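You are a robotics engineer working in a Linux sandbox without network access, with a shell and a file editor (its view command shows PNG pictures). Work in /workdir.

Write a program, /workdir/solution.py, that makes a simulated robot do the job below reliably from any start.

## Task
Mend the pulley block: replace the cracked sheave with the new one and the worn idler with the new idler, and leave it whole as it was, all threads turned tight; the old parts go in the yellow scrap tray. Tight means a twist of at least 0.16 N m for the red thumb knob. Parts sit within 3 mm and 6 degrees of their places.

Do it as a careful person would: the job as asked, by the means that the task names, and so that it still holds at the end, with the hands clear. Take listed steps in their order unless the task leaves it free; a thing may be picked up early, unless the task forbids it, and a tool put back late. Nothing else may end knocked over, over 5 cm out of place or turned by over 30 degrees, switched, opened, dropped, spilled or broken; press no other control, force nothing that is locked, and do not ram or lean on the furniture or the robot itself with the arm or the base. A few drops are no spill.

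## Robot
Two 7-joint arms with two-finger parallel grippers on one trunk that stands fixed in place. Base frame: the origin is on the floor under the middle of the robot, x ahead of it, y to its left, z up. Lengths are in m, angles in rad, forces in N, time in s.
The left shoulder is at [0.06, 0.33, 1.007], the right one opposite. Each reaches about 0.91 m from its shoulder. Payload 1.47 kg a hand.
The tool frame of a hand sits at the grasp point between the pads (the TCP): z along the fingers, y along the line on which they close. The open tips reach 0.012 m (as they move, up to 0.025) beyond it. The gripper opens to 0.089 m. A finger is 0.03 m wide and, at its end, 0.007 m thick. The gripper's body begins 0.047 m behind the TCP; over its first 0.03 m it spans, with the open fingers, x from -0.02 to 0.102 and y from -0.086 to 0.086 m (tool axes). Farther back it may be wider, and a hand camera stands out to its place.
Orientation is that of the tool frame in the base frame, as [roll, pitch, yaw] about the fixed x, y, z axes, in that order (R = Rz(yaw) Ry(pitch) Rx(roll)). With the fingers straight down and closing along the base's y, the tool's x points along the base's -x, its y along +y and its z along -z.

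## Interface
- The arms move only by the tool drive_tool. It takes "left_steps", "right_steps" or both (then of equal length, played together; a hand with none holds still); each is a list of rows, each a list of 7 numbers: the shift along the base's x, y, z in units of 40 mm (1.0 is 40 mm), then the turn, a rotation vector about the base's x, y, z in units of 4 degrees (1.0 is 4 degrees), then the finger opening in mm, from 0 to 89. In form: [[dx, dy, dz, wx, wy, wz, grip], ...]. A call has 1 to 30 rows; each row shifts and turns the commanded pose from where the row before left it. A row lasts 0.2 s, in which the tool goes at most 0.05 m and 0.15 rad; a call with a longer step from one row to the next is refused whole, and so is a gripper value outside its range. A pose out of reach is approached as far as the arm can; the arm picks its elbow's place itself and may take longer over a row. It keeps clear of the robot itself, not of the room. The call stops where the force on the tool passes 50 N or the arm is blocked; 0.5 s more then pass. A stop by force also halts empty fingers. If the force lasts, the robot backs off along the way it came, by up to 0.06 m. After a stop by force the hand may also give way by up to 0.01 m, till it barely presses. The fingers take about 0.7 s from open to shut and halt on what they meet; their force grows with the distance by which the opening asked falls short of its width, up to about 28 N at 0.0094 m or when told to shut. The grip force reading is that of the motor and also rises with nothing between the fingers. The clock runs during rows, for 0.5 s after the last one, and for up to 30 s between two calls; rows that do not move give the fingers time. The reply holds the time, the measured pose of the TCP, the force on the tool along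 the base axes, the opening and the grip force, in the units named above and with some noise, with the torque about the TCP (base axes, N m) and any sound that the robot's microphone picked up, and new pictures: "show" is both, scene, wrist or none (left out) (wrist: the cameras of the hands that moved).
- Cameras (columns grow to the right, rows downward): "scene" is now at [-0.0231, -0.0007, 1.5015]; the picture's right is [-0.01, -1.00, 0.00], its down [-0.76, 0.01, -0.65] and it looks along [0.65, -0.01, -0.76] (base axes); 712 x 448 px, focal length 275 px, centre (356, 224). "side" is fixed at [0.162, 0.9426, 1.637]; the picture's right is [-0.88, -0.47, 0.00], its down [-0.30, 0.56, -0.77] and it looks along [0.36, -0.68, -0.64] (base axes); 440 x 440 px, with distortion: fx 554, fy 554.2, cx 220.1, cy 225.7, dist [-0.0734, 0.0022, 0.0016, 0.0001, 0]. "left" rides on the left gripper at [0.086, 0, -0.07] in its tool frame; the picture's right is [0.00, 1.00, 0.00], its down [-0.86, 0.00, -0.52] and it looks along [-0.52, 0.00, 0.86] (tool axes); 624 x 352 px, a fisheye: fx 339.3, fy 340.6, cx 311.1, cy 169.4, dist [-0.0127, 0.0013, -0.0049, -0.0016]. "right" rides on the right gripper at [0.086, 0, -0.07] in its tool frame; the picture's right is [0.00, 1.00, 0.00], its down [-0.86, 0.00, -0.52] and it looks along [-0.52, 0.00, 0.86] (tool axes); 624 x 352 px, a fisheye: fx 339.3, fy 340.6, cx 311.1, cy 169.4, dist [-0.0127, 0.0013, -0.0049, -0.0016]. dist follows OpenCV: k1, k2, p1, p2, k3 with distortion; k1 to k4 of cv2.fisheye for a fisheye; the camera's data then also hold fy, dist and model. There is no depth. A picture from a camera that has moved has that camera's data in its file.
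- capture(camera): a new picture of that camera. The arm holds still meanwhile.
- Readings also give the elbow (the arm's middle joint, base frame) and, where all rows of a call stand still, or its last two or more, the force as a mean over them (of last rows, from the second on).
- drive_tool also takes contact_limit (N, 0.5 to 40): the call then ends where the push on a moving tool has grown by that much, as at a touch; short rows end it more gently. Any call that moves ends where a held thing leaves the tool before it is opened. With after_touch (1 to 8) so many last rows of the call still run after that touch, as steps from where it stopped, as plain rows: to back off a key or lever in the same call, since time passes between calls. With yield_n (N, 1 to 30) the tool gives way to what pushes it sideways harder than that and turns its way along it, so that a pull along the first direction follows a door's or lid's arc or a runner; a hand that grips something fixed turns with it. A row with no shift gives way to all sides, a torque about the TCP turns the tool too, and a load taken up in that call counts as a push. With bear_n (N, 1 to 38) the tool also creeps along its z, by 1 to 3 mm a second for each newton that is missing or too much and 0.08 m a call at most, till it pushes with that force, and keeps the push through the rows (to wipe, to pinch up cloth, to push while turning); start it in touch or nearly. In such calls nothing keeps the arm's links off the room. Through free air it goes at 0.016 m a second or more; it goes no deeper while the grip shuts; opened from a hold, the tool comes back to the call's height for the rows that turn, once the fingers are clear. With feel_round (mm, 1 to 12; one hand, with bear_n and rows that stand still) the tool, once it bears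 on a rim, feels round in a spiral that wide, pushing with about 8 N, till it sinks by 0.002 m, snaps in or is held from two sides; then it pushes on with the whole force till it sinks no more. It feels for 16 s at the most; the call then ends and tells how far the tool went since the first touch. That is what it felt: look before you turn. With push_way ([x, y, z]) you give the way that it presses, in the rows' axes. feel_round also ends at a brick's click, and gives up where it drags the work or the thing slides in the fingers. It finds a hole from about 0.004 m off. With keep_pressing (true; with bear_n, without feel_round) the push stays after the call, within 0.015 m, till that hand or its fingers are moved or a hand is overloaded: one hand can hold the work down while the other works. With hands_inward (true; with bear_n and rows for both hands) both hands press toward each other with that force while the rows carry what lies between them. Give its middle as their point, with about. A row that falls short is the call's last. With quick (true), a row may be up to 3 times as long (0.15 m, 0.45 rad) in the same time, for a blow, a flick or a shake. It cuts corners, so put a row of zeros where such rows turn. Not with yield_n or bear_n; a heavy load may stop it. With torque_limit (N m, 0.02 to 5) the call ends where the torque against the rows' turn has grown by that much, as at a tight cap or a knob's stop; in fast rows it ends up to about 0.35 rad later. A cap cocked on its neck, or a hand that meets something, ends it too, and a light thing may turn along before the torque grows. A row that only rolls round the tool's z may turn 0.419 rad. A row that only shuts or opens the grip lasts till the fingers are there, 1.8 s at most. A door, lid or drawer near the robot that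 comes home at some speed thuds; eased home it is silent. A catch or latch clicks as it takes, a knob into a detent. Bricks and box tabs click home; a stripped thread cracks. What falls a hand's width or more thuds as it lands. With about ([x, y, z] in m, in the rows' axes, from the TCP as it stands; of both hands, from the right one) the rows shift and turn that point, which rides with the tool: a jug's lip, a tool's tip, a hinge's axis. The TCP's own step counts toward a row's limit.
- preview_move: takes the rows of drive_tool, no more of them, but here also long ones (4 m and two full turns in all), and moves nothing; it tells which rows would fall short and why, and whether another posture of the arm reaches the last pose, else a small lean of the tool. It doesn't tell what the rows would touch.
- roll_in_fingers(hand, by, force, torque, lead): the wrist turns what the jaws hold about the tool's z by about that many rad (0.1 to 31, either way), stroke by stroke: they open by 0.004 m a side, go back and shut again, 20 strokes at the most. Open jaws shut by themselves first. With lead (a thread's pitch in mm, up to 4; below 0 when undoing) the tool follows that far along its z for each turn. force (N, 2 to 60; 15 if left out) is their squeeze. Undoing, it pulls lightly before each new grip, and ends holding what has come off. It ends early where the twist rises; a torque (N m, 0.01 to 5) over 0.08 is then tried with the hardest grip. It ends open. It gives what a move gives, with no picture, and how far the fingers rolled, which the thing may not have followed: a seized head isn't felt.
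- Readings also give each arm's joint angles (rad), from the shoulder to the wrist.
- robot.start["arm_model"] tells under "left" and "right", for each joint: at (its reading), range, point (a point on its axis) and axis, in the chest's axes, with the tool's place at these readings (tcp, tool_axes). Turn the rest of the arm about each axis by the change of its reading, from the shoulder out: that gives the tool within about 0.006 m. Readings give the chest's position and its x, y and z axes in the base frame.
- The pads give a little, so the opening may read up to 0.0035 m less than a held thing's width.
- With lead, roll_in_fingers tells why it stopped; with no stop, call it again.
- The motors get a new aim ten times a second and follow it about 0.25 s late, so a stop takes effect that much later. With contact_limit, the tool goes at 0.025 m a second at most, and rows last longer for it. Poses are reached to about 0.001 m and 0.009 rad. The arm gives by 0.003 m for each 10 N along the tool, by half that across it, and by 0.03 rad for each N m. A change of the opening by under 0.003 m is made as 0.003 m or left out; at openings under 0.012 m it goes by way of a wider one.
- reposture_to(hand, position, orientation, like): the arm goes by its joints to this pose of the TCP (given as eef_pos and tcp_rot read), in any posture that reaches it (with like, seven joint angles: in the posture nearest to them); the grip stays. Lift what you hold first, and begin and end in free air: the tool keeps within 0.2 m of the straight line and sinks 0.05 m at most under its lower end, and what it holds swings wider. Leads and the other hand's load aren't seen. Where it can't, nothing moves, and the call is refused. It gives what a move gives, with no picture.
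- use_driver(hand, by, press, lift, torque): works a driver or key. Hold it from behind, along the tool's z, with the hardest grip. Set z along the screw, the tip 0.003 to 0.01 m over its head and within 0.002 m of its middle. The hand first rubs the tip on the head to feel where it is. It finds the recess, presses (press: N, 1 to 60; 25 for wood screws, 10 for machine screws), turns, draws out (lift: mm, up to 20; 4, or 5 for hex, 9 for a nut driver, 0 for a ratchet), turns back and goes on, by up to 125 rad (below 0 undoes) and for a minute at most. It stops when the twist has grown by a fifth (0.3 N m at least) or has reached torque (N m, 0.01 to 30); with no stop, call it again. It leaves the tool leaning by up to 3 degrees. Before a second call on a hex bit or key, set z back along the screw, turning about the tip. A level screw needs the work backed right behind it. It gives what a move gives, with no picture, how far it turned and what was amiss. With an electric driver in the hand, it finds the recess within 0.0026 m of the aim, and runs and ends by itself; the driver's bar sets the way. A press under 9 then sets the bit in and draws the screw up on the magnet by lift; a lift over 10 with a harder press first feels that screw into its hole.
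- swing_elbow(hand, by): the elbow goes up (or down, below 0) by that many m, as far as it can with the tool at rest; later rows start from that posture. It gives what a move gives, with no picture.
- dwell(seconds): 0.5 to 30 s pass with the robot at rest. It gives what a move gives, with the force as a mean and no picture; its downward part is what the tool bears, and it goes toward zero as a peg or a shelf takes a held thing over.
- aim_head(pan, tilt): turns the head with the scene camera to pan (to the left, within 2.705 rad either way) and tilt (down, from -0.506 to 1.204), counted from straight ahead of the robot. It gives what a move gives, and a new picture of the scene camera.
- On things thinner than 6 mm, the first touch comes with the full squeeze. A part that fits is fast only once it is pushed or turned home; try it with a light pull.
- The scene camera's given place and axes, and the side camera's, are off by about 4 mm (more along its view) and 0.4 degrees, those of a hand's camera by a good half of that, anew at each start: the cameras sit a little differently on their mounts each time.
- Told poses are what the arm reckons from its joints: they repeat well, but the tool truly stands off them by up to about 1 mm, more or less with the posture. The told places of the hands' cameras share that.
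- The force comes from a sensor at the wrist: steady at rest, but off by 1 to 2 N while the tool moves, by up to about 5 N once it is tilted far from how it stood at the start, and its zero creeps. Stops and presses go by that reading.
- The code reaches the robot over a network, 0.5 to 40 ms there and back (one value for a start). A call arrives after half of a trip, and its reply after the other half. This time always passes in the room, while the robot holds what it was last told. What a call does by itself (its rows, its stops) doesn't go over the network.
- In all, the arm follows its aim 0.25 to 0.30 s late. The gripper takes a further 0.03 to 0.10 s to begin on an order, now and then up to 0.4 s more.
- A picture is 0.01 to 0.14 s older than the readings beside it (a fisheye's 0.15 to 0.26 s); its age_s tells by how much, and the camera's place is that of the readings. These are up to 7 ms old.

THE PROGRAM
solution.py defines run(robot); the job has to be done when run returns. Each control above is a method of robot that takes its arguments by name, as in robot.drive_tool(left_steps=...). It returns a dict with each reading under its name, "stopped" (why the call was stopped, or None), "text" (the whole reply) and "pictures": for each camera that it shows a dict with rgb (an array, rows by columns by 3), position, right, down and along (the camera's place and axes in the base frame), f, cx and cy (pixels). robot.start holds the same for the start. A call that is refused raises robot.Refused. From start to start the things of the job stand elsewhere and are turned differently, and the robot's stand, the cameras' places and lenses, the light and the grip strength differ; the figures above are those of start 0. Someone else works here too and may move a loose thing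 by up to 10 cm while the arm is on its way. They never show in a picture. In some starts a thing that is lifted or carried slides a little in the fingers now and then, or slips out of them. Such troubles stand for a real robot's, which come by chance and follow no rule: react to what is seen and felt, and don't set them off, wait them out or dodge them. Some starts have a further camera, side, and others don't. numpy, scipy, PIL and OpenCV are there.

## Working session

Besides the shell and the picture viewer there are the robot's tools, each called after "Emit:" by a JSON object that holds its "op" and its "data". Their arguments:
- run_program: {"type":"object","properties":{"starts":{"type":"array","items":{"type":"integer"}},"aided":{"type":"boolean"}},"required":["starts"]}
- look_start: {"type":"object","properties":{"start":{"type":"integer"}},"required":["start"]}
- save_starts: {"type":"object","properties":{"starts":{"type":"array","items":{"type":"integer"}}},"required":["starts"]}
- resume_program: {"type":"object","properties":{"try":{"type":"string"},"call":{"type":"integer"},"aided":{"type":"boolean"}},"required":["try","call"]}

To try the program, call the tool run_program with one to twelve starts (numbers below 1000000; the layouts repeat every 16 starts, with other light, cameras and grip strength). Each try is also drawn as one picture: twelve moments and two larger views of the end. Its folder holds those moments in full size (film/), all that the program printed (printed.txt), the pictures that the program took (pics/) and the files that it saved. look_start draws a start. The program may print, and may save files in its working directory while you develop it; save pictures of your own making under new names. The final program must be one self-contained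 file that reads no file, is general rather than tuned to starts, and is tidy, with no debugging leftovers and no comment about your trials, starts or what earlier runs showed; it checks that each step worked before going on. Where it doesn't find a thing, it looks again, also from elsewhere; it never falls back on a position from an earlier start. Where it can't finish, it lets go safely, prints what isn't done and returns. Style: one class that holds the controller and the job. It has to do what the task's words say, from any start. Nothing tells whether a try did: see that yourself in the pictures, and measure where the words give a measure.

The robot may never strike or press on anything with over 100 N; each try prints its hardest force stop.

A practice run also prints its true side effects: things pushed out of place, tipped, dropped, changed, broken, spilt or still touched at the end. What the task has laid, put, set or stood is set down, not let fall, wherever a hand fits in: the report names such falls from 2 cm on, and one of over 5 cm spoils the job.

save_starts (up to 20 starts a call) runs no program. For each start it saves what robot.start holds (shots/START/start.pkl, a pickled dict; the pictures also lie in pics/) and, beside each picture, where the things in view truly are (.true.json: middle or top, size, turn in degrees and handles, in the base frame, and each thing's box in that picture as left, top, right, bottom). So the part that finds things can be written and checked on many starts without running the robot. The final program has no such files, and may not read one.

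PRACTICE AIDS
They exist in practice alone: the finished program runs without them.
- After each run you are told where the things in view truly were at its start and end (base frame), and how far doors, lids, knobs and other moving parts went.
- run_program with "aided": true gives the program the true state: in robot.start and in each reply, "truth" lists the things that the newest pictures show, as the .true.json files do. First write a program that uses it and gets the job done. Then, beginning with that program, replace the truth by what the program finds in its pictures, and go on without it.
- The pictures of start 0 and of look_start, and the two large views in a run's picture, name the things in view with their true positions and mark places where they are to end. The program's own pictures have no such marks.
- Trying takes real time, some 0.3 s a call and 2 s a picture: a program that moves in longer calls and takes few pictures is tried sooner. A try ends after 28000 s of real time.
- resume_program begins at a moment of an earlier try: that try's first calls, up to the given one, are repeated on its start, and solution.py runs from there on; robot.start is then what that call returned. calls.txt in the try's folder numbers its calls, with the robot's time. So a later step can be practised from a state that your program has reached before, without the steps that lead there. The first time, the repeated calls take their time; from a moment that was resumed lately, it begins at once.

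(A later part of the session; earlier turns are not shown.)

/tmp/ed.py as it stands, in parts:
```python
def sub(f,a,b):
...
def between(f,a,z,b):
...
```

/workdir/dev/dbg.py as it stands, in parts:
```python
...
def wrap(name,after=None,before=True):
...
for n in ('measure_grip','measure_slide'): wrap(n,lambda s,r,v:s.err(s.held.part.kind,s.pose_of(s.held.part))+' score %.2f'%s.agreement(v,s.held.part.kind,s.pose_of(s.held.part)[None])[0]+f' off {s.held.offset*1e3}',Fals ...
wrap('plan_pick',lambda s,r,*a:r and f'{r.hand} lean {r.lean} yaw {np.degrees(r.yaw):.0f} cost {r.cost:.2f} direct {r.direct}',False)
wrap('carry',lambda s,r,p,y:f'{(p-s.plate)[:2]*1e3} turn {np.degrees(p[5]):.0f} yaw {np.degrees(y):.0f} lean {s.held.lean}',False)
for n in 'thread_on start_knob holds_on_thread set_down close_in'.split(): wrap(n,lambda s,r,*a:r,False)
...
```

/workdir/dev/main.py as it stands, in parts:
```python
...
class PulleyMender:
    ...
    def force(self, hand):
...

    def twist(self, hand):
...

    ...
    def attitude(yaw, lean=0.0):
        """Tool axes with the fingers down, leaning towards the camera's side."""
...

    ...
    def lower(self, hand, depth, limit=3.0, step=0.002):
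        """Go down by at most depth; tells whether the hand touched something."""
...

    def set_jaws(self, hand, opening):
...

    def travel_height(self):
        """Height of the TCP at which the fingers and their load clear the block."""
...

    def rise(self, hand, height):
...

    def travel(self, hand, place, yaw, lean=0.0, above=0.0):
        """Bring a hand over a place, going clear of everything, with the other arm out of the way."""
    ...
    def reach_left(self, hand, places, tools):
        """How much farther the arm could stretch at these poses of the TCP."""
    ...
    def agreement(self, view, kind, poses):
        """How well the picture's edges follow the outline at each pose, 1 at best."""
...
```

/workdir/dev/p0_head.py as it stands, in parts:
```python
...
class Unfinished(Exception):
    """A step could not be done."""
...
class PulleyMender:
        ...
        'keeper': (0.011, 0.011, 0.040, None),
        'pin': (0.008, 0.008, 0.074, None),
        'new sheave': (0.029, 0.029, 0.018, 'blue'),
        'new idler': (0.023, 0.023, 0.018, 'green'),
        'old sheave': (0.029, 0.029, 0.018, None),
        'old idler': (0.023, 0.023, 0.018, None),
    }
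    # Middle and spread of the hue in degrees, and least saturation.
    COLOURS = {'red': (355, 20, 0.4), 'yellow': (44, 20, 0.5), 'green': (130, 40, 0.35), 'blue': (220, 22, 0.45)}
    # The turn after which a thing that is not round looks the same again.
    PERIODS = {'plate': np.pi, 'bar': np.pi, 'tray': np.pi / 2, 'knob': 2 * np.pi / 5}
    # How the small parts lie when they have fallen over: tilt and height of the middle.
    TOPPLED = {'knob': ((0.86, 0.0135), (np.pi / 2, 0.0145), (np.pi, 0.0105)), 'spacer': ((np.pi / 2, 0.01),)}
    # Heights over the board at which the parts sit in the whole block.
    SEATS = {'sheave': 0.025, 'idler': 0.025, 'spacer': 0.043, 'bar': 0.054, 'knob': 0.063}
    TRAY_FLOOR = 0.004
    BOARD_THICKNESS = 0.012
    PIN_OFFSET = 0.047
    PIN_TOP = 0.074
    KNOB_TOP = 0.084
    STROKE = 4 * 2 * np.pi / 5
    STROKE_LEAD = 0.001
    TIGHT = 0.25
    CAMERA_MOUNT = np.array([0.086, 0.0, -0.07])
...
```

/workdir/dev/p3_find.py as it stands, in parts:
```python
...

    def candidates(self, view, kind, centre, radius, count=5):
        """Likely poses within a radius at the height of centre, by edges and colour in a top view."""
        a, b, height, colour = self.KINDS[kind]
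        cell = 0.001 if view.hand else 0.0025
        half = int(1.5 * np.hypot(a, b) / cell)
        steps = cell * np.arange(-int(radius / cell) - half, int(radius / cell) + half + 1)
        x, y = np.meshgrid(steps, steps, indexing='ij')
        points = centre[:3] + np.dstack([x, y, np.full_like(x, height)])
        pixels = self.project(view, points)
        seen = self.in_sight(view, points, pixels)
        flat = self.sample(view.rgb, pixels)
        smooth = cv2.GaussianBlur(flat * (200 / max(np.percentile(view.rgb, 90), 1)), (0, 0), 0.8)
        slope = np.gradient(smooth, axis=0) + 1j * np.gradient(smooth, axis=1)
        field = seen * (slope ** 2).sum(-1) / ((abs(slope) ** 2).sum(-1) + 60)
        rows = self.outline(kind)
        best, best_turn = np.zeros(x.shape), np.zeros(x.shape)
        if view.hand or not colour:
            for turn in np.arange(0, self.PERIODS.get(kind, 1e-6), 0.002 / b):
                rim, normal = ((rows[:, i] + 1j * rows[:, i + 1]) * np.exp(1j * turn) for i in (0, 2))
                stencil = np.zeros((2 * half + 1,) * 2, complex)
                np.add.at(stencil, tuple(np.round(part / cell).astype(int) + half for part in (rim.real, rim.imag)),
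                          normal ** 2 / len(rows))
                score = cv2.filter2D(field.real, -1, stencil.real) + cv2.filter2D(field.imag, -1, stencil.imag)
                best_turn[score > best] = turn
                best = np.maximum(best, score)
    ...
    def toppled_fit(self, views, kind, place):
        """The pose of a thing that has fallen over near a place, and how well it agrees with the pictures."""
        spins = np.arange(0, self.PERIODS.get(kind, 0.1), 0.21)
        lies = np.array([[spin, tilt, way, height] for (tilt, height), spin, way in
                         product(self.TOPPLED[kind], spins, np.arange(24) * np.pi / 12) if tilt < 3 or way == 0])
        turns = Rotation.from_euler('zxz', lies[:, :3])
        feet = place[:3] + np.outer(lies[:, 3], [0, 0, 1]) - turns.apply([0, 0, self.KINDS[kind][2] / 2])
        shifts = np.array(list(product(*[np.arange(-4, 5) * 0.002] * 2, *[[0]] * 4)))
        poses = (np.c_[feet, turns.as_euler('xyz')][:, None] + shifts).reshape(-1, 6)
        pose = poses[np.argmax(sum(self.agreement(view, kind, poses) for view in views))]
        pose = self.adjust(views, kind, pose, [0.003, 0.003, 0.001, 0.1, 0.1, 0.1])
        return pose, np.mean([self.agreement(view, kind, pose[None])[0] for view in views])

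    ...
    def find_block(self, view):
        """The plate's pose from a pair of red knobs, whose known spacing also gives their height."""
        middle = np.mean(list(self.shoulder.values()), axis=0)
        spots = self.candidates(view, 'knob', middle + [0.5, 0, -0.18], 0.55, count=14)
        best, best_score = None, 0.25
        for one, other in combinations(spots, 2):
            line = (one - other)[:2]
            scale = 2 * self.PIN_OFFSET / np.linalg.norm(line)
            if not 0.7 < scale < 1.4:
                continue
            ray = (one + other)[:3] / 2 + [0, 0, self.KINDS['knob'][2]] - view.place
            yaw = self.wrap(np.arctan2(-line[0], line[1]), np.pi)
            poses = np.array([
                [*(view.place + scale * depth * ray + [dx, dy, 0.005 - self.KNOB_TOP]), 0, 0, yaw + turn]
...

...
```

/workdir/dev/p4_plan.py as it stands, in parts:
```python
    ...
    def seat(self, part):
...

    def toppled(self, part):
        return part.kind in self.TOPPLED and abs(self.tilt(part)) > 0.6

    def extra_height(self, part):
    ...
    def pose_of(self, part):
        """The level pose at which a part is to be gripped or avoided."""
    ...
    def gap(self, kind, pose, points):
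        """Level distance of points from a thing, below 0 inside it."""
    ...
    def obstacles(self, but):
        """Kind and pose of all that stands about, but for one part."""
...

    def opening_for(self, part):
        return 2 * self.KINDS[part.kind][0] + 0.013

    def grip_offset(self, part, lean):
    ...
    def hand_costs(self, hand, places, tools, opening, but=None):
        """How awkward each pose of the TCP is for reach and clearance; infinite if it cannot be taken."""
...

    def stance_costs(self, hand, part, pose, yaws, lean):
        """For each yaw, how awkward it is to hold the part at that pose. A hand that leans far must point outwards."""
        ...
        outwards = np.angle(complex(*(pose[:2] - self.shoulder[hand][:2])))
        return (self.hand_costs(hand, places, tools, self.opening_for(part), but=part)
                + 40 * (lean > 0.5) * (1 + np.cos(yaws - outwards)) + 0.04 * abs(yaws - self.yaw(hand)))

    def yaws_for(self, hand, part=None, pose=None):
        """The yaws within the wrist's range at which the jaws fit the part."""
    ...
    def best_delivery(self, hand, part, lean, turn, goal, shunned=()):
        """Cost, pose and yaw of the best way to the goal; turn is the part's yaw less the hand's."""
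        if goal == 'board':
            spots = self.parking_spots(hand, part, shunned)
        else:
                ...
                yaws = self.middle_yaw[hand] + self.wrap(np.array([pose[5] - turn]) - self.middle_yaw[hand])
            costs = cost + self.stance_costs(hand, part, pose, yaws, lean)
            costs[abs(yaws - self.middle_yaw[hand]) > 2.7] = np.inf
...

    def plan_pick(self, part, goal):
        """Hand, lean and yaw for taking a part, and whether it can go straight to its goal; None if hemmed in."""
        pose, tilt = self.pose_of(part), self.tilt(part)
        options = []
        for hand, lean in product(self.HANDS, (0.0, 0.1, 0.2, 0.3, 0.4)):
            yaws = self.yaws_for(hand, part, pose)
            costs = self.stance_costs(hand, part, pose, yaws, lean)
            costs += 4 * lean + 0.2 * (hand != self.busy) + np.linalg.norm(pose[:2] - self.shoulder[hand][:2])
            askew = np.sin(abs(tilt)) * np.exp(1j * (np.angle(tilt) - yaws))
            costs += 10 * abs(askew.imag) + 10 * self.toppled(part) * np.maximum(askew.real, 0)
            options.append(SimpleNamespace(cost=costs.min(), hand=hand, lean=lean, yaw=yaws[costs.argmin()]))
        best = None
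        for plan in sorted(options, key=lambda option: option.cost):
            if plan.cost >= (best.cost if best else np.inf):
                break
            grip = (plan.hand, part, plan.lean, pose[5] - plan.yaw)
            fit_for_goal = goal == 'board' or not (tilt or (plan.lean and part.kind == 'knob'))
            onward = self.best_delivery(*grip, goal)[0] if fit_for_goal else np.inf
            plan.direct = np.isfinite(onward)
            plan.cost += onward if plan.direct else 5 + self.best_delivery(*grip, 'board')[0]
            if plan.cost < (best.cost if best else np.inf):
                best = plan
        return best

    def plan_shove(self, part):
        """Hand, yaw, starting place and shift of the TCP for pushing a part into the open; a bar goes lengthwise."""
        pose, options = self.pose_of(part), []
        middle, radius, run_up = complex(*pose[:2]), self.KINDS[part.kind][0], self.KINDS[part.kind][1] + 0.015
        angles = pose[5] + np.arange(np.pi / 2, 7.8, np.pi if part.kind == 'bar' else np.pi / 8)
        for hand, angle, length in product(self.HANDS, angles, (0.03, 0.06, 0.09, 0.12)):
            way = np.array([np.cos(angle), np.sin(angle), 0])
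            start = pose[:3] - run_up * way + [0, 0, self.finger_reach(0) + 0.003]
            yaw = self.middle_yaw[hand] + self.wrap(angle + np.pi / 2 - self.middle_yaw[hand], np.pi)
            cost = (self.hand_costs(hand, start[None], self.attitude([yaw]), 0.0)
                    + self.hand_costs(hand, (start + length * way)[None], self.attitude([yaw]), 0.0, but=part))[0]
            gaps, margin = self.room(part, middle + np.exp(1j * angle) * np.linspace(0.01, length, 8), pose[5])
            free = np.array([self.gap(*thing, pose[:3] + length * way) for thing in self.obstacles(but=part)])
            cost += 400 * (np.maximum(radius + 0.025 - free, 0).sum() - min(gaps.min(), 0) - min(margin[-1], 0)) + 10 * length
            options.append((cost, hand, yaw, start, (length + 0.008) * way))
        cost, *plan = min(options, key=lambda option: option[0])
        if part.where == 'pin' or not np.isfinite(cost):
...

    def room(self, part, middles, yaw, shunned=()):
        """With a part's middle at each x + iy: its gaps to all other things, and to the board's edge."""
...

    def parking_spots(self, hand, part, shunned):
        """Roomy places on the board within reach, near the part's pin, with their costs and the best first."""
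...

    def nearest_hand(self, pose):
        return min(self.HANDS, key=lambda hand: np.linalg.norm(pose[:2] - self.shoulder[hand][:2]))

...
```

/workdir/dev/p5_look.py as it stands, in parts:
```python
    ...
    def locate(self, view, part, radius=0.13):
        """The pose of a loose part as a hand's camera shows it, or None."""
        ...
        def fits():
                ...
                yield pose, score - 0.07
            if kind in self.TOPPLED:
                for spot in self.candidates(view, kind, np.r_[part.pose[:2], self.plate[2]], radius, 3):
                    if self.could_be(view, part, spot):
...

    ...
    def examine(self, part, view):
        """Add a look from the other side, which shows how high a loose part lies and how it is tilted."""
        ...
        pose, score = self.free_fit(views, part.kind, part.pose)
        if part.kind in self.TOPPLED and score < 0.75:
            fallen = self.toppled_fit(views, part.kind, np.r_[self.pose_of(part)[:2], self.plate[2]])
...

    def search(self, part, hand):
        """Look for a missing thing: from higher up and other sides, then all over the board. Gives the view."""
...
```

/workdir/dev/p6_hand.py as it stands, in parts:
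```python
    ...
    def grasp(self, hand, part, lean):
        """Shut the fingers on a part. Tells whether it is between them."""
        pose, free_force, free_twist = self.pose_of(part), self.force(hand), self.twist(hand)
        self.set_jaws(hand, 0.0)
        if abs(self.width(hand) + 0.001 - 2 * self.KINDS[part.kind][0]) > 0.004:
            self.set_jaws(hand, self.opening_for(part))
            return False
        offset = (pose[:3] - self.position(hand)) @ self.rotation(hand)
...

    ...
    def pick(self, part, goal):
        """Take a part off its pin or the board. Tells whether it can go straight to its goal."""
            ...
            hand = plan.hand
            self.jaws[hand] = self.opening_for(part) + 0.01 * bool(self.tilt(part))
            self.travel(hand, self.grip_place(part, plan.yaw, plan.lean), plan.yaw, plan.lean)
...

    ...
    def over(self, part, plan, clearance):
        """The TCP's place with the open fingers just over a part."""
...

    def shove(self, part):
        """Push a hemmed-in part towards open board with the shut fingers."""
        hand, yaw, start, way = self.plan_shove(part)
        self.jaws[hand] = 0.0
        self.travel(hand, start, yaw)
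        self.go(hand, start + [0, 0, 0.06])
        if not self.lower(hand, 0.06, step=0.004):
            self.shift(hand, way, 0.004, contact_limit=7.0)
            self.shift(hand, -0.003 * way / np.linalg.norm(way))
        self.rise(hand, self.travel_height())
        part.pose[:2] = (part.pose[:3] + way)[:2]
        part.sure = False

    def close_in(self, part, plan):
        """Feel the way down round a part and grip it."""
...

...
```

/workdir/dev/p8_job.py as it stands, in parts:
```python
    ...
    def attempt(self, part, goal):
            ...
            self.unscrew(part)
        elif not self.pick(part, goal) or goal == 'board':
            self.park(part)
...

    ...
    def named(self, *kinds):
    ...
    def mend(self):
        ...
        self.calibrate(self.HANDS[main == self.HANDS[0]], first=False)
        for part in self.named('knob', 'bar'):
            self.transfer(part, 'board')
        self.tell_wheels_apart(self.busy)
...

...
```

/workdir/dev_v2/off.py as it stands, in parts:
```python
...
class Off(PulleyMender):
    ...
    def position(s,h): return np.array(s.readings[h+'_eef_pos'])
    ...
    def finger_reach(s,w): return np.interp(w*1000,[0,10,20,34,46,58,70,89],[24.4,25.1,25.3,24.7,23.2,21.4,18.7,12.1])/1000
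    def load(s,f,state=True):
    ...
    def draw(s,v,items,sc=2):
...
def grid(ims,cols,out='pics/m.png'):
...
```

```bash
cd /workdir; grep -v '^    #' runs/020_start22/log.txt | tail -22 | cut -c1-150; echo; grep -v '^    #' runs/020_start24/log.txt | grep -A14 'transfer bar' | cut -c1-150 | grep -v -E 'follow_plate|lift_off|close_in' | tail -24
```

```text
  > plan_pick None
  shove bar t381
  !! shove Unfinished('no hand can get at the bar')
  !! pick Unfinished('no hand can get at the bar')
  pick bar board t381
  search bar left t381
  > locate bar at [751.8  92.9 772.2] rpy[0.  0.  4.3] ERR [-0.2  0.9  0.2] tyaw 4.0 tilt 180 score 0.95
  > examine bar at [751.8  92.9 772.2] rpy[0.  0.  4.1] ERR [-0.2  0.9  0.2] tyaw 4.0 tilt 180 sure True
  > plan_pick None
  shove bar t388
  !! shove Unfinished('no hand can get at the bar')
  !! pick Unfinished('no hand can get at the bar')
  pick bar board t388
  search bar left t388
  > locate bar at [752.   93.1 772.2] rpy[0.  0.  4.2] ERR [0.  1.1 0.2] tyaw 4.0 tilt 180 score 0.96
  > examine bar at [752.   92.8 772.2] rpy[0.  0.  4.2] ERR [0.  0.8 0.2] tyaw 4.0 tilt 180 sure True
  > plan_pick None
  shove bar t396
  !! shove Unfinished('no hand can get at the bar')
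  !! pick Unfinished('no hand can get at the bar')
  !! transfer Unfinished('no hand can get at the bar')
END t 400.9

  park bar t378
  > measure_slide bar at [581.  -33.3 872.9] rpy[ 0.   0.  -0.4] ERR [-1.   1.7 -0.1] tyaw 0.0 tilt 0 score 0.79 off [-2.   0.  28.3]
  > carry [-88.3  -4.5] turn -0 yaw -90 lean 0.1
  release loose t385
  > set_down True
== transfer spacer board t391
  pick spacer board t391
  > plan_pick left lean 0.0 yaw 300 cost 1.93 direct True
--
== transfer bar pin t638
  pick bar pin t638
  > plan_pick None
  shove bar t638
  !! shove Unfinished('no hand can get at the bar')
  !! pick Unfinished('no hand can get at the bar')
  pick bar pin t638
  search bar right t638
  > locate bar at [580.9 -33.  772. ] rpy[0.  0.  0.2] ERR [-1.1  1.   0. ] tyaw 0.0 tilt 0 score 0.96
  > examine bar at [581.1 -33.1 772. ] rpy[0.  0.  0.2] ERR [-0.9  0.9  0. ] tyaw 0.0 tilt 0 sure True
  > plan_pick None
  shove bar t645
  !! shove Unfinished('no hand can get at the bar')
  !! pick Unfinished('no hand can get at the bar')
  pick bar pin t645
```

```bash
cd /workdir; n=$(grep -n 'transfer old sheave' runs/020_start27/log.txt | cut -d: -f1); tail -n +$n runs/020_start27/log.txt | grep -E 'plan_pick|> carry|DROP|examine' | cut -c1-120 | head -24; n=$(grep -n 'transfer new idler' runs/020_start23/log.txt | cut -d: -f1); tail -n +$n runs/020_start23/log.txt | grep -E 'plan_pick|> carry|DROP|examine|close_in|look.*search|recover' | cut -c1-120 | head -16; grep -B12 'set_down False' runs/020_start27/log.txt | cut -c1-170 | tail -7
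```

```text
  > plan_pick right lean 0.3 yaw -120 cost 2.18 direct True
  DROP old sheave
    #275 look right examine
  > examine old sheave at [ 591.1 -161.6  794.2] rpy[-0.5 39.2  0. ] ERR [-5.9 -0.6 24.2] tyaw -16.0 tilt 140 sure True
  > plan_pick left lean 0.2 yaw 190 cost 10.85 direct False
  > carry [ 83.5 290.5] turn -0 yaw 210 lean 0.2
    #297 look left examine
  > examine old sheave at [740.8 354.4 771.2] rpy[0. 0. 0.] ERR [-0.2 -1.6 -0.8] tyaw -2.0 tilt 180 sure True
  > plan_pick left lean 0.0 yaw 290 cost 7.66 direct False
  > carry [ 53.5 290.7] turn -0 yaw 290 lean 0.0
  DROP old sheave
    #318 look left examine
  > examine old sheave at [720.4 361.6 771.2] rpy[ 0.   0.  -0.1] ERR [-0.6 -1.4 -0.8] tyaw 0.0 tilt 180 sure True
  > plan_pick left lean 0.0 yaw 310 cost 7.47 direct False
    #329 look left examine
  > examine old sheave at [666.  310.5 771.2] rpy[0. 0. 0.] ERR [-1.  -1.5 -0.8] tyaw 3.0 tilt 180 sure True
  > plan_pick left lean 0.0 yaw 170 cost 7.52 direct False
  > carry [ 48.5 290.7] turn -0 yaw 140 lean 0.0
  > plan_pick left lean 0.0 yaw 140 cost 7.47 direct False
  > carry [ 48.5 290.7] turn -0 yaw 140 lean 0.0
  > plan_pick left lean 0.0 yaw 140 cost 7.47 direct False
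  > carry [ 48.5 290.7] turn -0 yaw 140 lean 0.0
  > plan_pick left lean 0.0 yaw 140 cost 7.47 direct False
  DROP old sheave
    #264 look left search
    #267 look left examine
  > examine new idler at [744.  370.9 773. ] rpy[0. 0. 0.] ERR [0.  0.9 1. ] tyaw 117.0 tilt 0 sure True
  > plan_pick left lean 0.0 yaw 290 cost 1.08 direct True
  > close_in True
  DROP new idler
  recover new idler pin t433
    #283 look left search
    #286 look left examine
  > examine new idler at [703.4 207.1 787. ] rpy[0. 0. 0.] ERR [0.4 1.1 1. ] tyaw -19.0 tilt 0 sure True
  > plan_pick left lean 0.0 yaw 270 cost 0.83 direct True
  > close_in True
  DROP new idler
  recover new idler pin t456
  > plan_pick left lean 0.0 yaw 110 cost 0.67 direct True
  > close_in False
  > measure_slide bar at [746.3 370.2 870.9] rpy[  0.    0.  -90.3] ERR [ 0.3 -1.8 -0.1] tyaw -89.0 tilt 1 score 0.49 off [ 0.7 -0.  27.8]
  > carry [ 80.2 301.1] turn -90 yaw 181 lean 0.0
  > locate new sheave at [733.4 285.3 771.2] rpy[0. 0. 0.] ERR [-1.6 -1.7 -0.8] tyaw -12.0 tilt 0 score 0.91
  > locate new idler None
    #195 t301 l n5 d[ -0.   -0.8 -65.7] w0 g0 -> [745.4 368.7 832.9] F [-0.2  0.  -1. ] Tz 0.0 W34.1 J [ 0.3  1.  -0.7 -0.3] 
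    #196 t303 l n6 d[  0.   0. -26.] w0 g0 con=3.0 -> [745.5 368.5 816.9] F [-0.1 -0.1 -1.1] Tz -0.01 W34.1 J [ 0.3  1.1 -0.7 -0.3] stopped in row 6 (left hand): the forc
  > set_down False
```

```bash
cd /workdir; cat dev/see.py; grep -h 'look.*search' runs/020_start23/log.txt | sed -n '3,8p' | tr '\n' ' '; cat > /tmp/v.py <<'E'
import sys; sys.path.insert(0,'/workdir/dev')
from off import *
m=Off(); ims=[]
for f in ['020_start27/snap_0275','020_start27/snap_0297','020_start27/snap_0195','020_start22/snap_0237']:
    fs=sorted(glob.glob('runs/'+f[:-4]+'*.pkl')); f=max(x for x in fs if x<='runs/'+f+'.pkl'); ims.append(m.draw(m.load(f),[],1))
fs=sorted(glob.glob('runs/020_start23/snap*.pkl')); fs=[f for f in fs if 'search' in pickle.load(open(f,'rb'))['stack'][-1]]
ims+=[m.draw(m.load(f),[],1) for f in fs[3:5]]
grid(ims,2)
E
python3 /tmp/v.py
```

```text
# see.py run cols scale call... : snapshots with the program's beliefs drawn
from off import *
import sys
m=Off(); ims=[]
for c in sys.argv[4:]:
    run,c=c.split(':') if ':' in c else (sys.argv[1],c)
    v=m.load(f'runs/{run}/snap_{int(c):04d}.pkl'); items=[]
    if m.held: items=[(m.held.part.kind,m.pose_of(m.held.part))]
    ims.append(m.draw(v,items,float(sys.argv[3])))
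    if m.held and v.truth:
        print(c,[(t['name'],t['centre'],t['tilt'],t['foot_top_z']) for t in v.truth if np.linalg.norm(np.array(t.get('centre',0))-items[0][1][:3])<0.025],items[0][1][:3]*1e3)
grid(ims,int(sys.argv[2]))
    #283 look left search     #310 look left search     #313 look left search     #316 look left search     #321 look right search     #324 look right search 
```

View /workdir/pics/m.png

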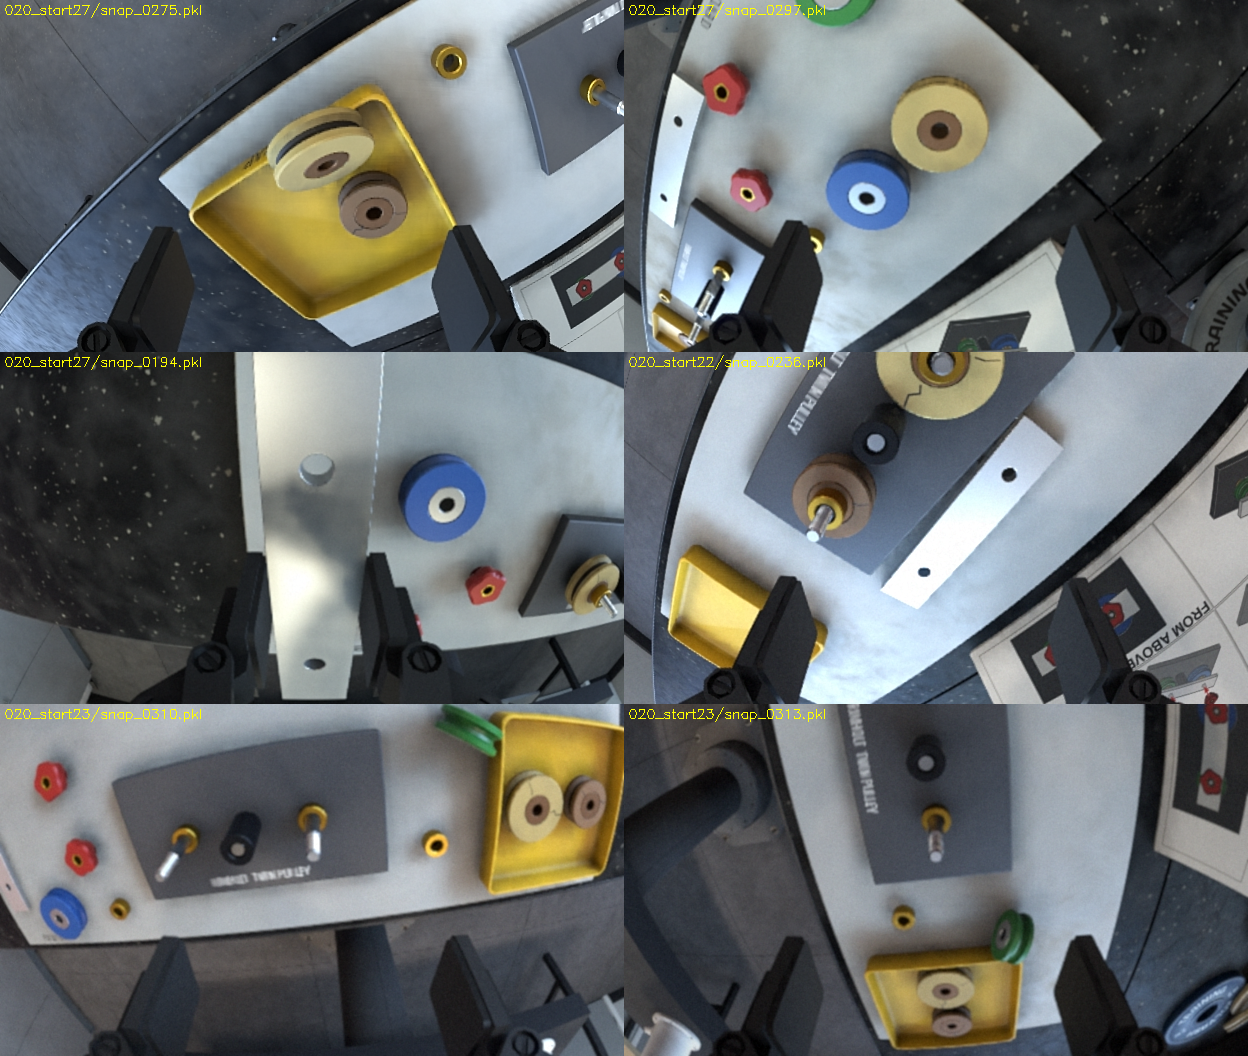

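```bash
cd /workdir/dev; python3 - <<'E'
from ed import *
between('p0_head.py',"    # How the small parts lie","    # Heights over the board at which","")
sub('p0_head.py',"""'blue': (220, 22, 0.45)}""","""'blue': (220, 22, 0.45),
               'tan': (35, 25, 0.25)}""")
sub('p4_plan.py','''    def toppled(self, part):
        return part.kind in self.TOPPLED and abs(self.tilt(part)) > 0.6
''','''    def lies(self, kind):
        """Tilt and height of the middle for each way in which a part can lie when it has fallen over."""
        if kind == 'knob':
            return (0.86, 0.0135), (np.pi / 2, 0.0145), (np.pi, 0.0105)
        return () if kind in self.PERIODS else ((np.pi / 2, self.KINDS[kind][0]),)

    def toppled(self, part):
        return bool(self.lies(part.kind)) and abs(self.tilt(part)) > 0.6
''')
sub('p3_find.py','product(self.TOPPLED[kind], spins','product(self.lies(kind), spins')
sub('p3_find.py','''        shifts = np.array(list(product(*[np.arange(-4, 5) * 0.002] * 2, *[[0]] * 4)))
''','''        span = 0.008 if kind == 'knob' else 0.7 * self.KINDS[kind][0]
        shifts = np.array(list(product(*[np.arange(-span, span + 0.001, 0.002)] * 2, *[[0]] * 4)))
''')
sub('p3_find.py','def candidates(self, view, kind, centre, radius, count=5):','def candidates(self, view, kind, centre, radius, count=5, fallen=False):')
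sub('p3_find.py','''        a, b, height, colour = self.KINDS[kind]
        cell =''','''        a, b, height, colour = self.KINDS[kind]
        colour = colour or (fallen and 'tan')
        cell =''')
sub('p3_find.py','if view.hand or not colour:','if (view.hand and not fallen) or not colour:')
between('p5_look.py',"            if kind in self.TOPPLED:\n","\n        best, best_score","""            if self.lies(kind):
                for spot in self.candidates(view, kind, np.r_[part.pose[:2], self.plate[2]], radius, 4, fallen=True):
                    pose, score = self.toppled_fit([view], kind, spot)
                    yield pose, score - 0.07
""")
sub('p5_look.py','if part.kind in self.TOPPLED and score < 0.75:','if self.lies(part.kind) and score < 0.75:')
# openings
sub('p4_plan.py','''    def opening_for(self, part):
        return 2 * self.KINDS[part.kind][0] + 0.013
''','''    def opening_for(self, part, slack=0.013):
        return 2 * self.KINDS[part.kind][0] + slack
''')
sub('p4_plan.py','def stance_costs(self, hand, part, pose, yaws, lean):','def stance_costs(self, hand, part, pose, yaws, lean, opening):')
sub('p4_plan.py','self.hand_costs(hand, places, tools, self.opening_for(part), but=part)','self.hand_costs(hand, places, tools, opening, but=part)')
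sub('p4_plan.py','costs = cost + self.stance_costs(hand, part, pose, yaws, lean)','costs = cost + self.stance_costs(hand, part, pose, yaws, lean, self.opening_for(part))')
between('p4_plan.py','    def plan_pick(','    def room(','''    def plan_pick(self, part, goal):
        """Hand, lean, yaw and opening for taking a part, and whether it can go straight to its goal; None if hemmed in."""
        pose, tilt = self.pose_of(part), self.tilt(part)
        openings = [self.opening_for(part, slack) for slack in (0.023, 0.013, 0.006)[not tilt:]]
        options = []
        for hand, lean, opening in product(self.HANDS, self.LEANS, openings):
            yaws = self.yaws_for(hand, part, pose)
            costs = self.stance_costs(hand, part, pose, yaws, lean, opening) + 2 * openings.index(opening)
            costs += 4 * lean + 0.2 * (hand != self.busy) + np.linalg.norm(pose[:2] - self.shoulder[hand][:2])
            askew = np.sin(abs(tilt)) * np.exp(1j * (np.angle(tilt) - yaws))
            costs += 10 * abs(askew.imag) + 10 * self.toppled(part) * np.maximum(askew.real, 0)
            options.append(SimpleNamespace(cost=costs.min(), hand=hand, lean=lean, yaw=yaws[costs.argmin()], opening=opening))
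        best = None
        for plan in sorted(options, key=lambda option: option.cost):
            if plan.cost >= (best.cost if best else np.inf):
                break
            grip = (plan.hand, part, plan.lean, pose[5] - plan.yaw)
            askew = self.toppled(part) or (goal == 'pin' and (tilt or (plan.lean and part.kind == 'knob')))
            onward = np.inf if askew or goal == 'board' else self.best_delivery(*grip, goal)[0]
            plan.direct = np.isfinite(onward)
            plan.cost += onward if plan.direct else 5 * (goal != 'board') + self.best_delivery(*grip, 'board')[0]
            if plan.cost < (best.cost if best else np.inf):
                best = plan
        return best

    def plan_shove(self, part):
        """How to push a part into the open; a bar goes lengthwise, and what could roll goes along its axis."""
        pose, options = self.pose_of(part), []
        a, b = self.KINDS[part.kind][:2]
        first = np.angle(self.tilt(part)) if self.toppled(part) else pose[5] + np.pi / 2
        angles = first + np.arange(0, 6.2, np.pi if a < b or self.toppled(part) else np.pi / 8)
        for angle, length in product(angles, (0.03, 0.06, 0.12, 0.18)):
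            way = np.array([np.cos(angle), np.sin(angle), 0])
            end = pose[:3] + length * way
            gaps, margin = self.room(part, complex(*pose[:2]) + np.exp(1j * angle) * np.linspace(0.01, length, 12), pose[5])
            free = np.array([self.gap(*thing, end) for thing in self.obstacles(but=part)]) - a
            reach = self.reach_left(self.nearest_hand(end), np.r_[end[:2], self.travel_height()], self.attitude(0.0))
            cost = 10 * length + 400 * (np.maximum(0.025 - free, 0).sum() - np.minimum([gaps.min(), margin[-1], reach], 0).sum())
            for hand, lean in product(self.HANDS, self.LEANS[::2]):
                yaws = self.yaws_for(hand)
                tools = self.attitude(yaws, lean)
                starts = pose[:3] - (b + 0.021) * way - self.finger_reach(0) * tools[..., 2] + [0, 0, 0.003 + 0.015 * lean]
                shift = (length + 0.011) * way
                costs = (cost + 4 * lean + np.cos(yaws - angle) ** 2 + self.hand_costs(hand, starts, tools, 0.0)
                         + self.hand_costs(hand, starts + shift, tools, 0.0, but=part))
                best = costs.argmin()
                options.append(SimpleNamespace(cost=costs[best], hand=hand, lean=lean, yaw=yaws[best], start=starts[best], shift=shift))
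        plan = min(options, key=lambda option: option.cost)
        if part.where == 'pin' or not np.isfinite(plan.cost):
            raise Unfinished(f'no hand can get at the {part.kind}')
        return plan

''')
sub('p0_head.py',"    TRAY_FLOOR =","    LEANS = (0.0, 0.1, 0.2, 0.3, 0.4)\n    TRAY_FLOOR =")
between('p4_plan.py','    def parking_spots(','    def nearest_hand(','''    def parking_spots(self, hand, part, lean, shunned):
        """Roomy places on the board within reach, near where the part is to go, with their costs and the best first."""
        grid = np.array([x + 1j * y for x, y in product(np.arange(-0.13, 0.11, 0.005), np.arange(-0.33, 0.34, 0.01))])
        grid = grid * np.exp(1j * self.board[5]) + complex(*self.board[:2])
        places = np.c_[grid.real, grid.imag, np.full(len(grid), self.travel_height())]
        home = self.tray.pose if part.kind.startswith('old') else self.seat(part)
        own, next_hand = (self.reach_left(arm, places, self.attitude(0.0)) for arm in (hand, self.nearest_hand(home)))
        spots = []
        for turn in (0, np.pi / 2, -np.pi / 2, np.pi) if part.kind == 'bar' else (0,):
            yaw = self.board[5] + turn
            gaps, margin = self.room(part, grid, yaw, shunned)
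            costs = (4 * np.linalg.norm(places[:, :2] - home[:2], axis=1) + 0.1 * abs(turn)
                     + 30 * np.maximum(0.04 - gaps, 0).sum(0) + 5 * (gaps.min(0) < 0.012)
                     + 30 * np.maximum(0.035 - margin, 0) + 5 * (margin < 0.006)
                     + 60 * np.maximum(0.005 - next_hand, 0) + 3 * (next_hand < 0.005) + 2 * (own < 0.008))
            usable = (gaps.min(0) > 0.005) & (margin > -0.003) & (own > 0.008 - 0.15 * lean * (lean < 0.5))
            spots += [(cost, np.r_[place[:2], self.plate[2], 0, 0, yaw]) for cost, place in zip(costs[usable], places[usable])]
        return sorted(spots, key=lambda spot: spot[0])[:400]

''')
sub('p4_plan.py','self.parking_spots(hand, part, shunned)','self.parking_spots(hand, part, lean, shunned)')
sub('p6_hand.py',"self.jaws[hand] = self.opening_for(part) + 0.01 * bool(self.tilt(part))","self.jaws[hand] = plan.opening")
sub('p6_hand.py','''        pose, free_force, free_twist = self.pose_of(part), self.force(hand), self.twist(hand)
''','''        pose, opening, free_force, free_twist = self.pose_of(part), self.jaws[hand], self.force(hand), self.twist(hand)
''')
sub('p6_hand.py','''            self.set_jaws(hand, self.opening_for(part))
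            return False''','''            self.set_jaws(hand, opening)
            return False''')
between('p6_hand.py','    def shove(','    def close_in(','''    def shove(self, part):
        """Push a hemmed-in part towards open board with the shut fingers."""
        plan = self.plan_shove(part)
        hand = plan.hand
        self.jaws[hand] = 0.0
        self.travel(hand, plan.start, plan.yaw, plan.lean)
        if not self.lower(hand, self.position(hand)[2] - plan.start[2], step=0.005):
            self.shift(hand, plan.shift, 0.005, contact_limit=7.0)
            self.shift(hand, -0.003 * plan.shift / np.linalg.norm(plan.shift))
        part.pose[:2] += (self.position(hand) - plan.start)[:2]
        part.sure = False
        self.rise(hand, self.travel_height())

''')
sub('p8_job.py','''        for part in self.named('knob', 'bar'):
''','''        for part in self.named('new sheave', 'new idler'):
            self.examine(part, self.search(part, self.nearest_hand(part.pose)))
        for part in self.named('knob', 'bar'):
''')
sub('p8_job.py',"elif not self.pick(part, goal) or goal == 'board':","elif not self.pick(part, goal):")
sub('dbg.py',"cost {r.cost:.2f} direct","open {r.opening} cost {r.cost:.2f} direct")
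sub('dbg.py',"wrap('carry'","wrap('plan_shove',lambda s,r,*a:vars(r),False)\nwrap('carry'")
E
cd ..; sh dev/build.sh; cat > dev/t15.py <<'E'
from off import *
m=Off()
def last(run,c=9999): return max(f for f in glob.glob(f'runs/{run}/snap*.pkl') if int(f[-8:-4])<=c)
for run,c,kind,goal in (('020_start22',9999,'bar','board'),('020_start24',9999,'bar','pin'),('020_start27',275,'old sheave','tray'),('020_start27',9999,'old sheave','tray')):
    v=m.load(last(run,c)); m.held=None; p=m.named(kind)[0]; p.where='loose'
    if c==275: p.pose=np.r_[.591,-.1616,.7942,np.radians([-.5,39.2,0])]
    if c>999 and kind[0]=='o': p.pose=np.r_[.72,.36,.771,0,0,0]
    t=time.time(); pl=m.plan_pick(p,goal); print(run,pl,'%.1fs'%(time.time()-t))
    if pl is None: t=time.time(); print('  ',m.plan_shove(p),'%.1fs'%(time.time()-t))
    elif not pl.direct: print('   park',m.best_delivery(pl.hand,p,pl.lean,0,'board'))
for c in (310,313,316):
    v=m.load(last('020_start23',c)); p=m.named('new idler')[0]; t=time.time(); r=m.locate(v,p,0.16); print(c,r,r is not None and m.agreement(v,p.kind,r[None]),'%.1fs'%(time.time()-t))
    if r is not None:
        p.pose=r; print('  ',m.pose_of(p),m.tilt(p)); pl=m.plan_pick(p,'pin'); print('  ',pl or m.plan_shove(p))
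E
python3 dev/t15.py 2>&1 | sed 's/np.float64//g; s/namespace//; s/\([0-9]\.[0-9][0-9]\)[0-9]*/\1/g' | cut -c1-220
```

```text
1501 dev/main.py
020_start22 None 0.0s
   (cost=(13.81), hand='left', lean=0.4, yaw=(3.14), start=array([ 0.75, -0.01,  0.8 ]), shift=array([-0.01,  0.07,  0.  ])) 0.2s
020_start24 (cost=(2.36), hand='right', lean=0.1, yaw=(-1.56), opening=0.04, direct=np.True_) 0.0s
020_start27 (cost=(14.12), hand='right', lean=0.0, yaw=(-3.14), opening=0.08, direct=np.False_) 0.5s
   park ((7.28), array([ 0.68, -0.07,  0.77,  0.  ,  0.  , -0.  ]), (-4.53))
020_start27 (cost=(16.22), hand='left', lean=0.3, yaw=(4.71), opening=0.07, direct=np.False_) 0.3s
   park ((9.33), array([ 0.68, -0.07,  0.77,  0.  ,  0.  , -0.  ]), (1.91))
310 [ 0.72 -0.04  0.8   1.58 -0.    1.11] [0.68] 2.1s
   [ 0.72 -0.04  0.78  0.    0.    1.11] (1.41-0.69j)
   (cost=(12.18), hand='left', lean=0.3, yaw=(2.96), opening=0.06, direct=np.False_)
313 [ 0.73 -0.04  0.8   1.54  0.09 -2.06] [0.68] 2.3s
   [ 0.72 -0.04  0.78  0.    0.   -2.06] (-1.35+0.72j)
   (cost=(22.06), hand='left', lean=0.3, yaw=(2.96), opening=0.06, direct=np.False_)
316 None False 0.3s
```

```bash
cd /workdir && ls && ls dev && wc -l dev/p*.py && cat dev/build.sh && cat dev/drop.py && ls runs | tail -30
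```

```text
__pycache__
dev
dev_v1
dev_v2
pics
runs
shots
solution.py
start0
brief.sh
build.sh
cal1.npy
crop.py
dbg.py
drop.py
e1.py
e2.py
e20.py
e21.py
e22.py
e23.py
e3.py
e4.py
e5.py
e6.py
e7.py
e8.py
ed.py
lib.py
main.py
mont.py
off.py
p0_head.py
p1_arm.py
p2_vision.py
p3_find.py
p4_plan.py
p5_look.py
p6_hand.py
p7_fit.py
p8_job.py
res.py
see.py
snapmont.py
state.py
t1.py
t10.py
t11.py
t12.py
t13.py
t14.py
t15.py
t2.py
t3.py
t4.py
t5.py
t6.py
t7.py
t8.py
t9.py
v0.py
   60 dev/p0_head.py
  203 dev/p1_arm.py
  179 dev/p2_vision.py
  120 dev/p3_find.py
  240 dev/p4_plan.py
  237 dev/p5_look.py
  183 dev/p6_hand.py
  165 dev/p7_fit.py
  114 dev/p8_job.py
 1501 total
cd /workdir; cat dev/p[0-9]_*.py > dev/main.py; if [ "$1" = final ]; then cp dev/main.py solution.py; else cat dev/main.py dev/dbg.py > solution.py; fi; python -m py_compile solution.py && wc -l dev/main.py; python -m pyflakes dev/main.py 2>/dev/null


# ---------------- practice only: let go of the carried part now and then, to exercise the recovery
import os
RNG=np.random.default_rng(int(os.getcwd().split('start')[-1]) if os.getcwd().split('start')[-1].isdigit() else None)
RATE=0.3
_grasp=Dbg.grasp; _drive=Dbg.drive
def grasp(s,hand,part,lean):
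    ok=_grasp(s,hand,part,lean)
    if ok: s.held.left=RNG.uniform(0.03,0.33) if RNG.random()<RATE else 9
    return ok
def drive(s,hand,steps,still=0,**limits):
    steps=list(steps)
    if s.held and s.held.hand==hand and not limits and s.held.lean<0.5:
        for i,(sh,tu) in enumerate(steps):
            d=np.linalg.norm(sh); s.held.left-=d*(d>0.006)
            if s.held.left<0 and s.pose_of(s.held.part)[2]+sum(x[0][2] for x in steps[:i])>s.plate[2]+0.03:
                rows=[[*map(float,np.r_[a,np.degrees(b)]/([0.04]*3+[4]*3)),0.0 if k<i else min(89,1000*s.held.width+7)] for k,(a,b) in enumerate(steps[:i+2])][-30:]
                L('  DROP',s.held.part.kind); s.readings.update(s.robot.drive_tool(**{hand+'_steps':rows})); return _drive(s,hand,[],1)
    return _drive(s,hand,steps,still,**limits)
Dbg.grasp=grasp; Dbg.drive=drive
012_start3
012_start6
013_start0
013_start1
013_start15
013_start2
013_start4
013_start5
014_start2
015_start2
016_start10
016_start11
016_start12
016_start13
016_start14
016_start4
016_start7
016_start8
016_start9
017_start9
018_start9
019_start9
020_start16
020_start17
020_start18
020_start19
020_start22
020_start23
020_start24
020_start27
```

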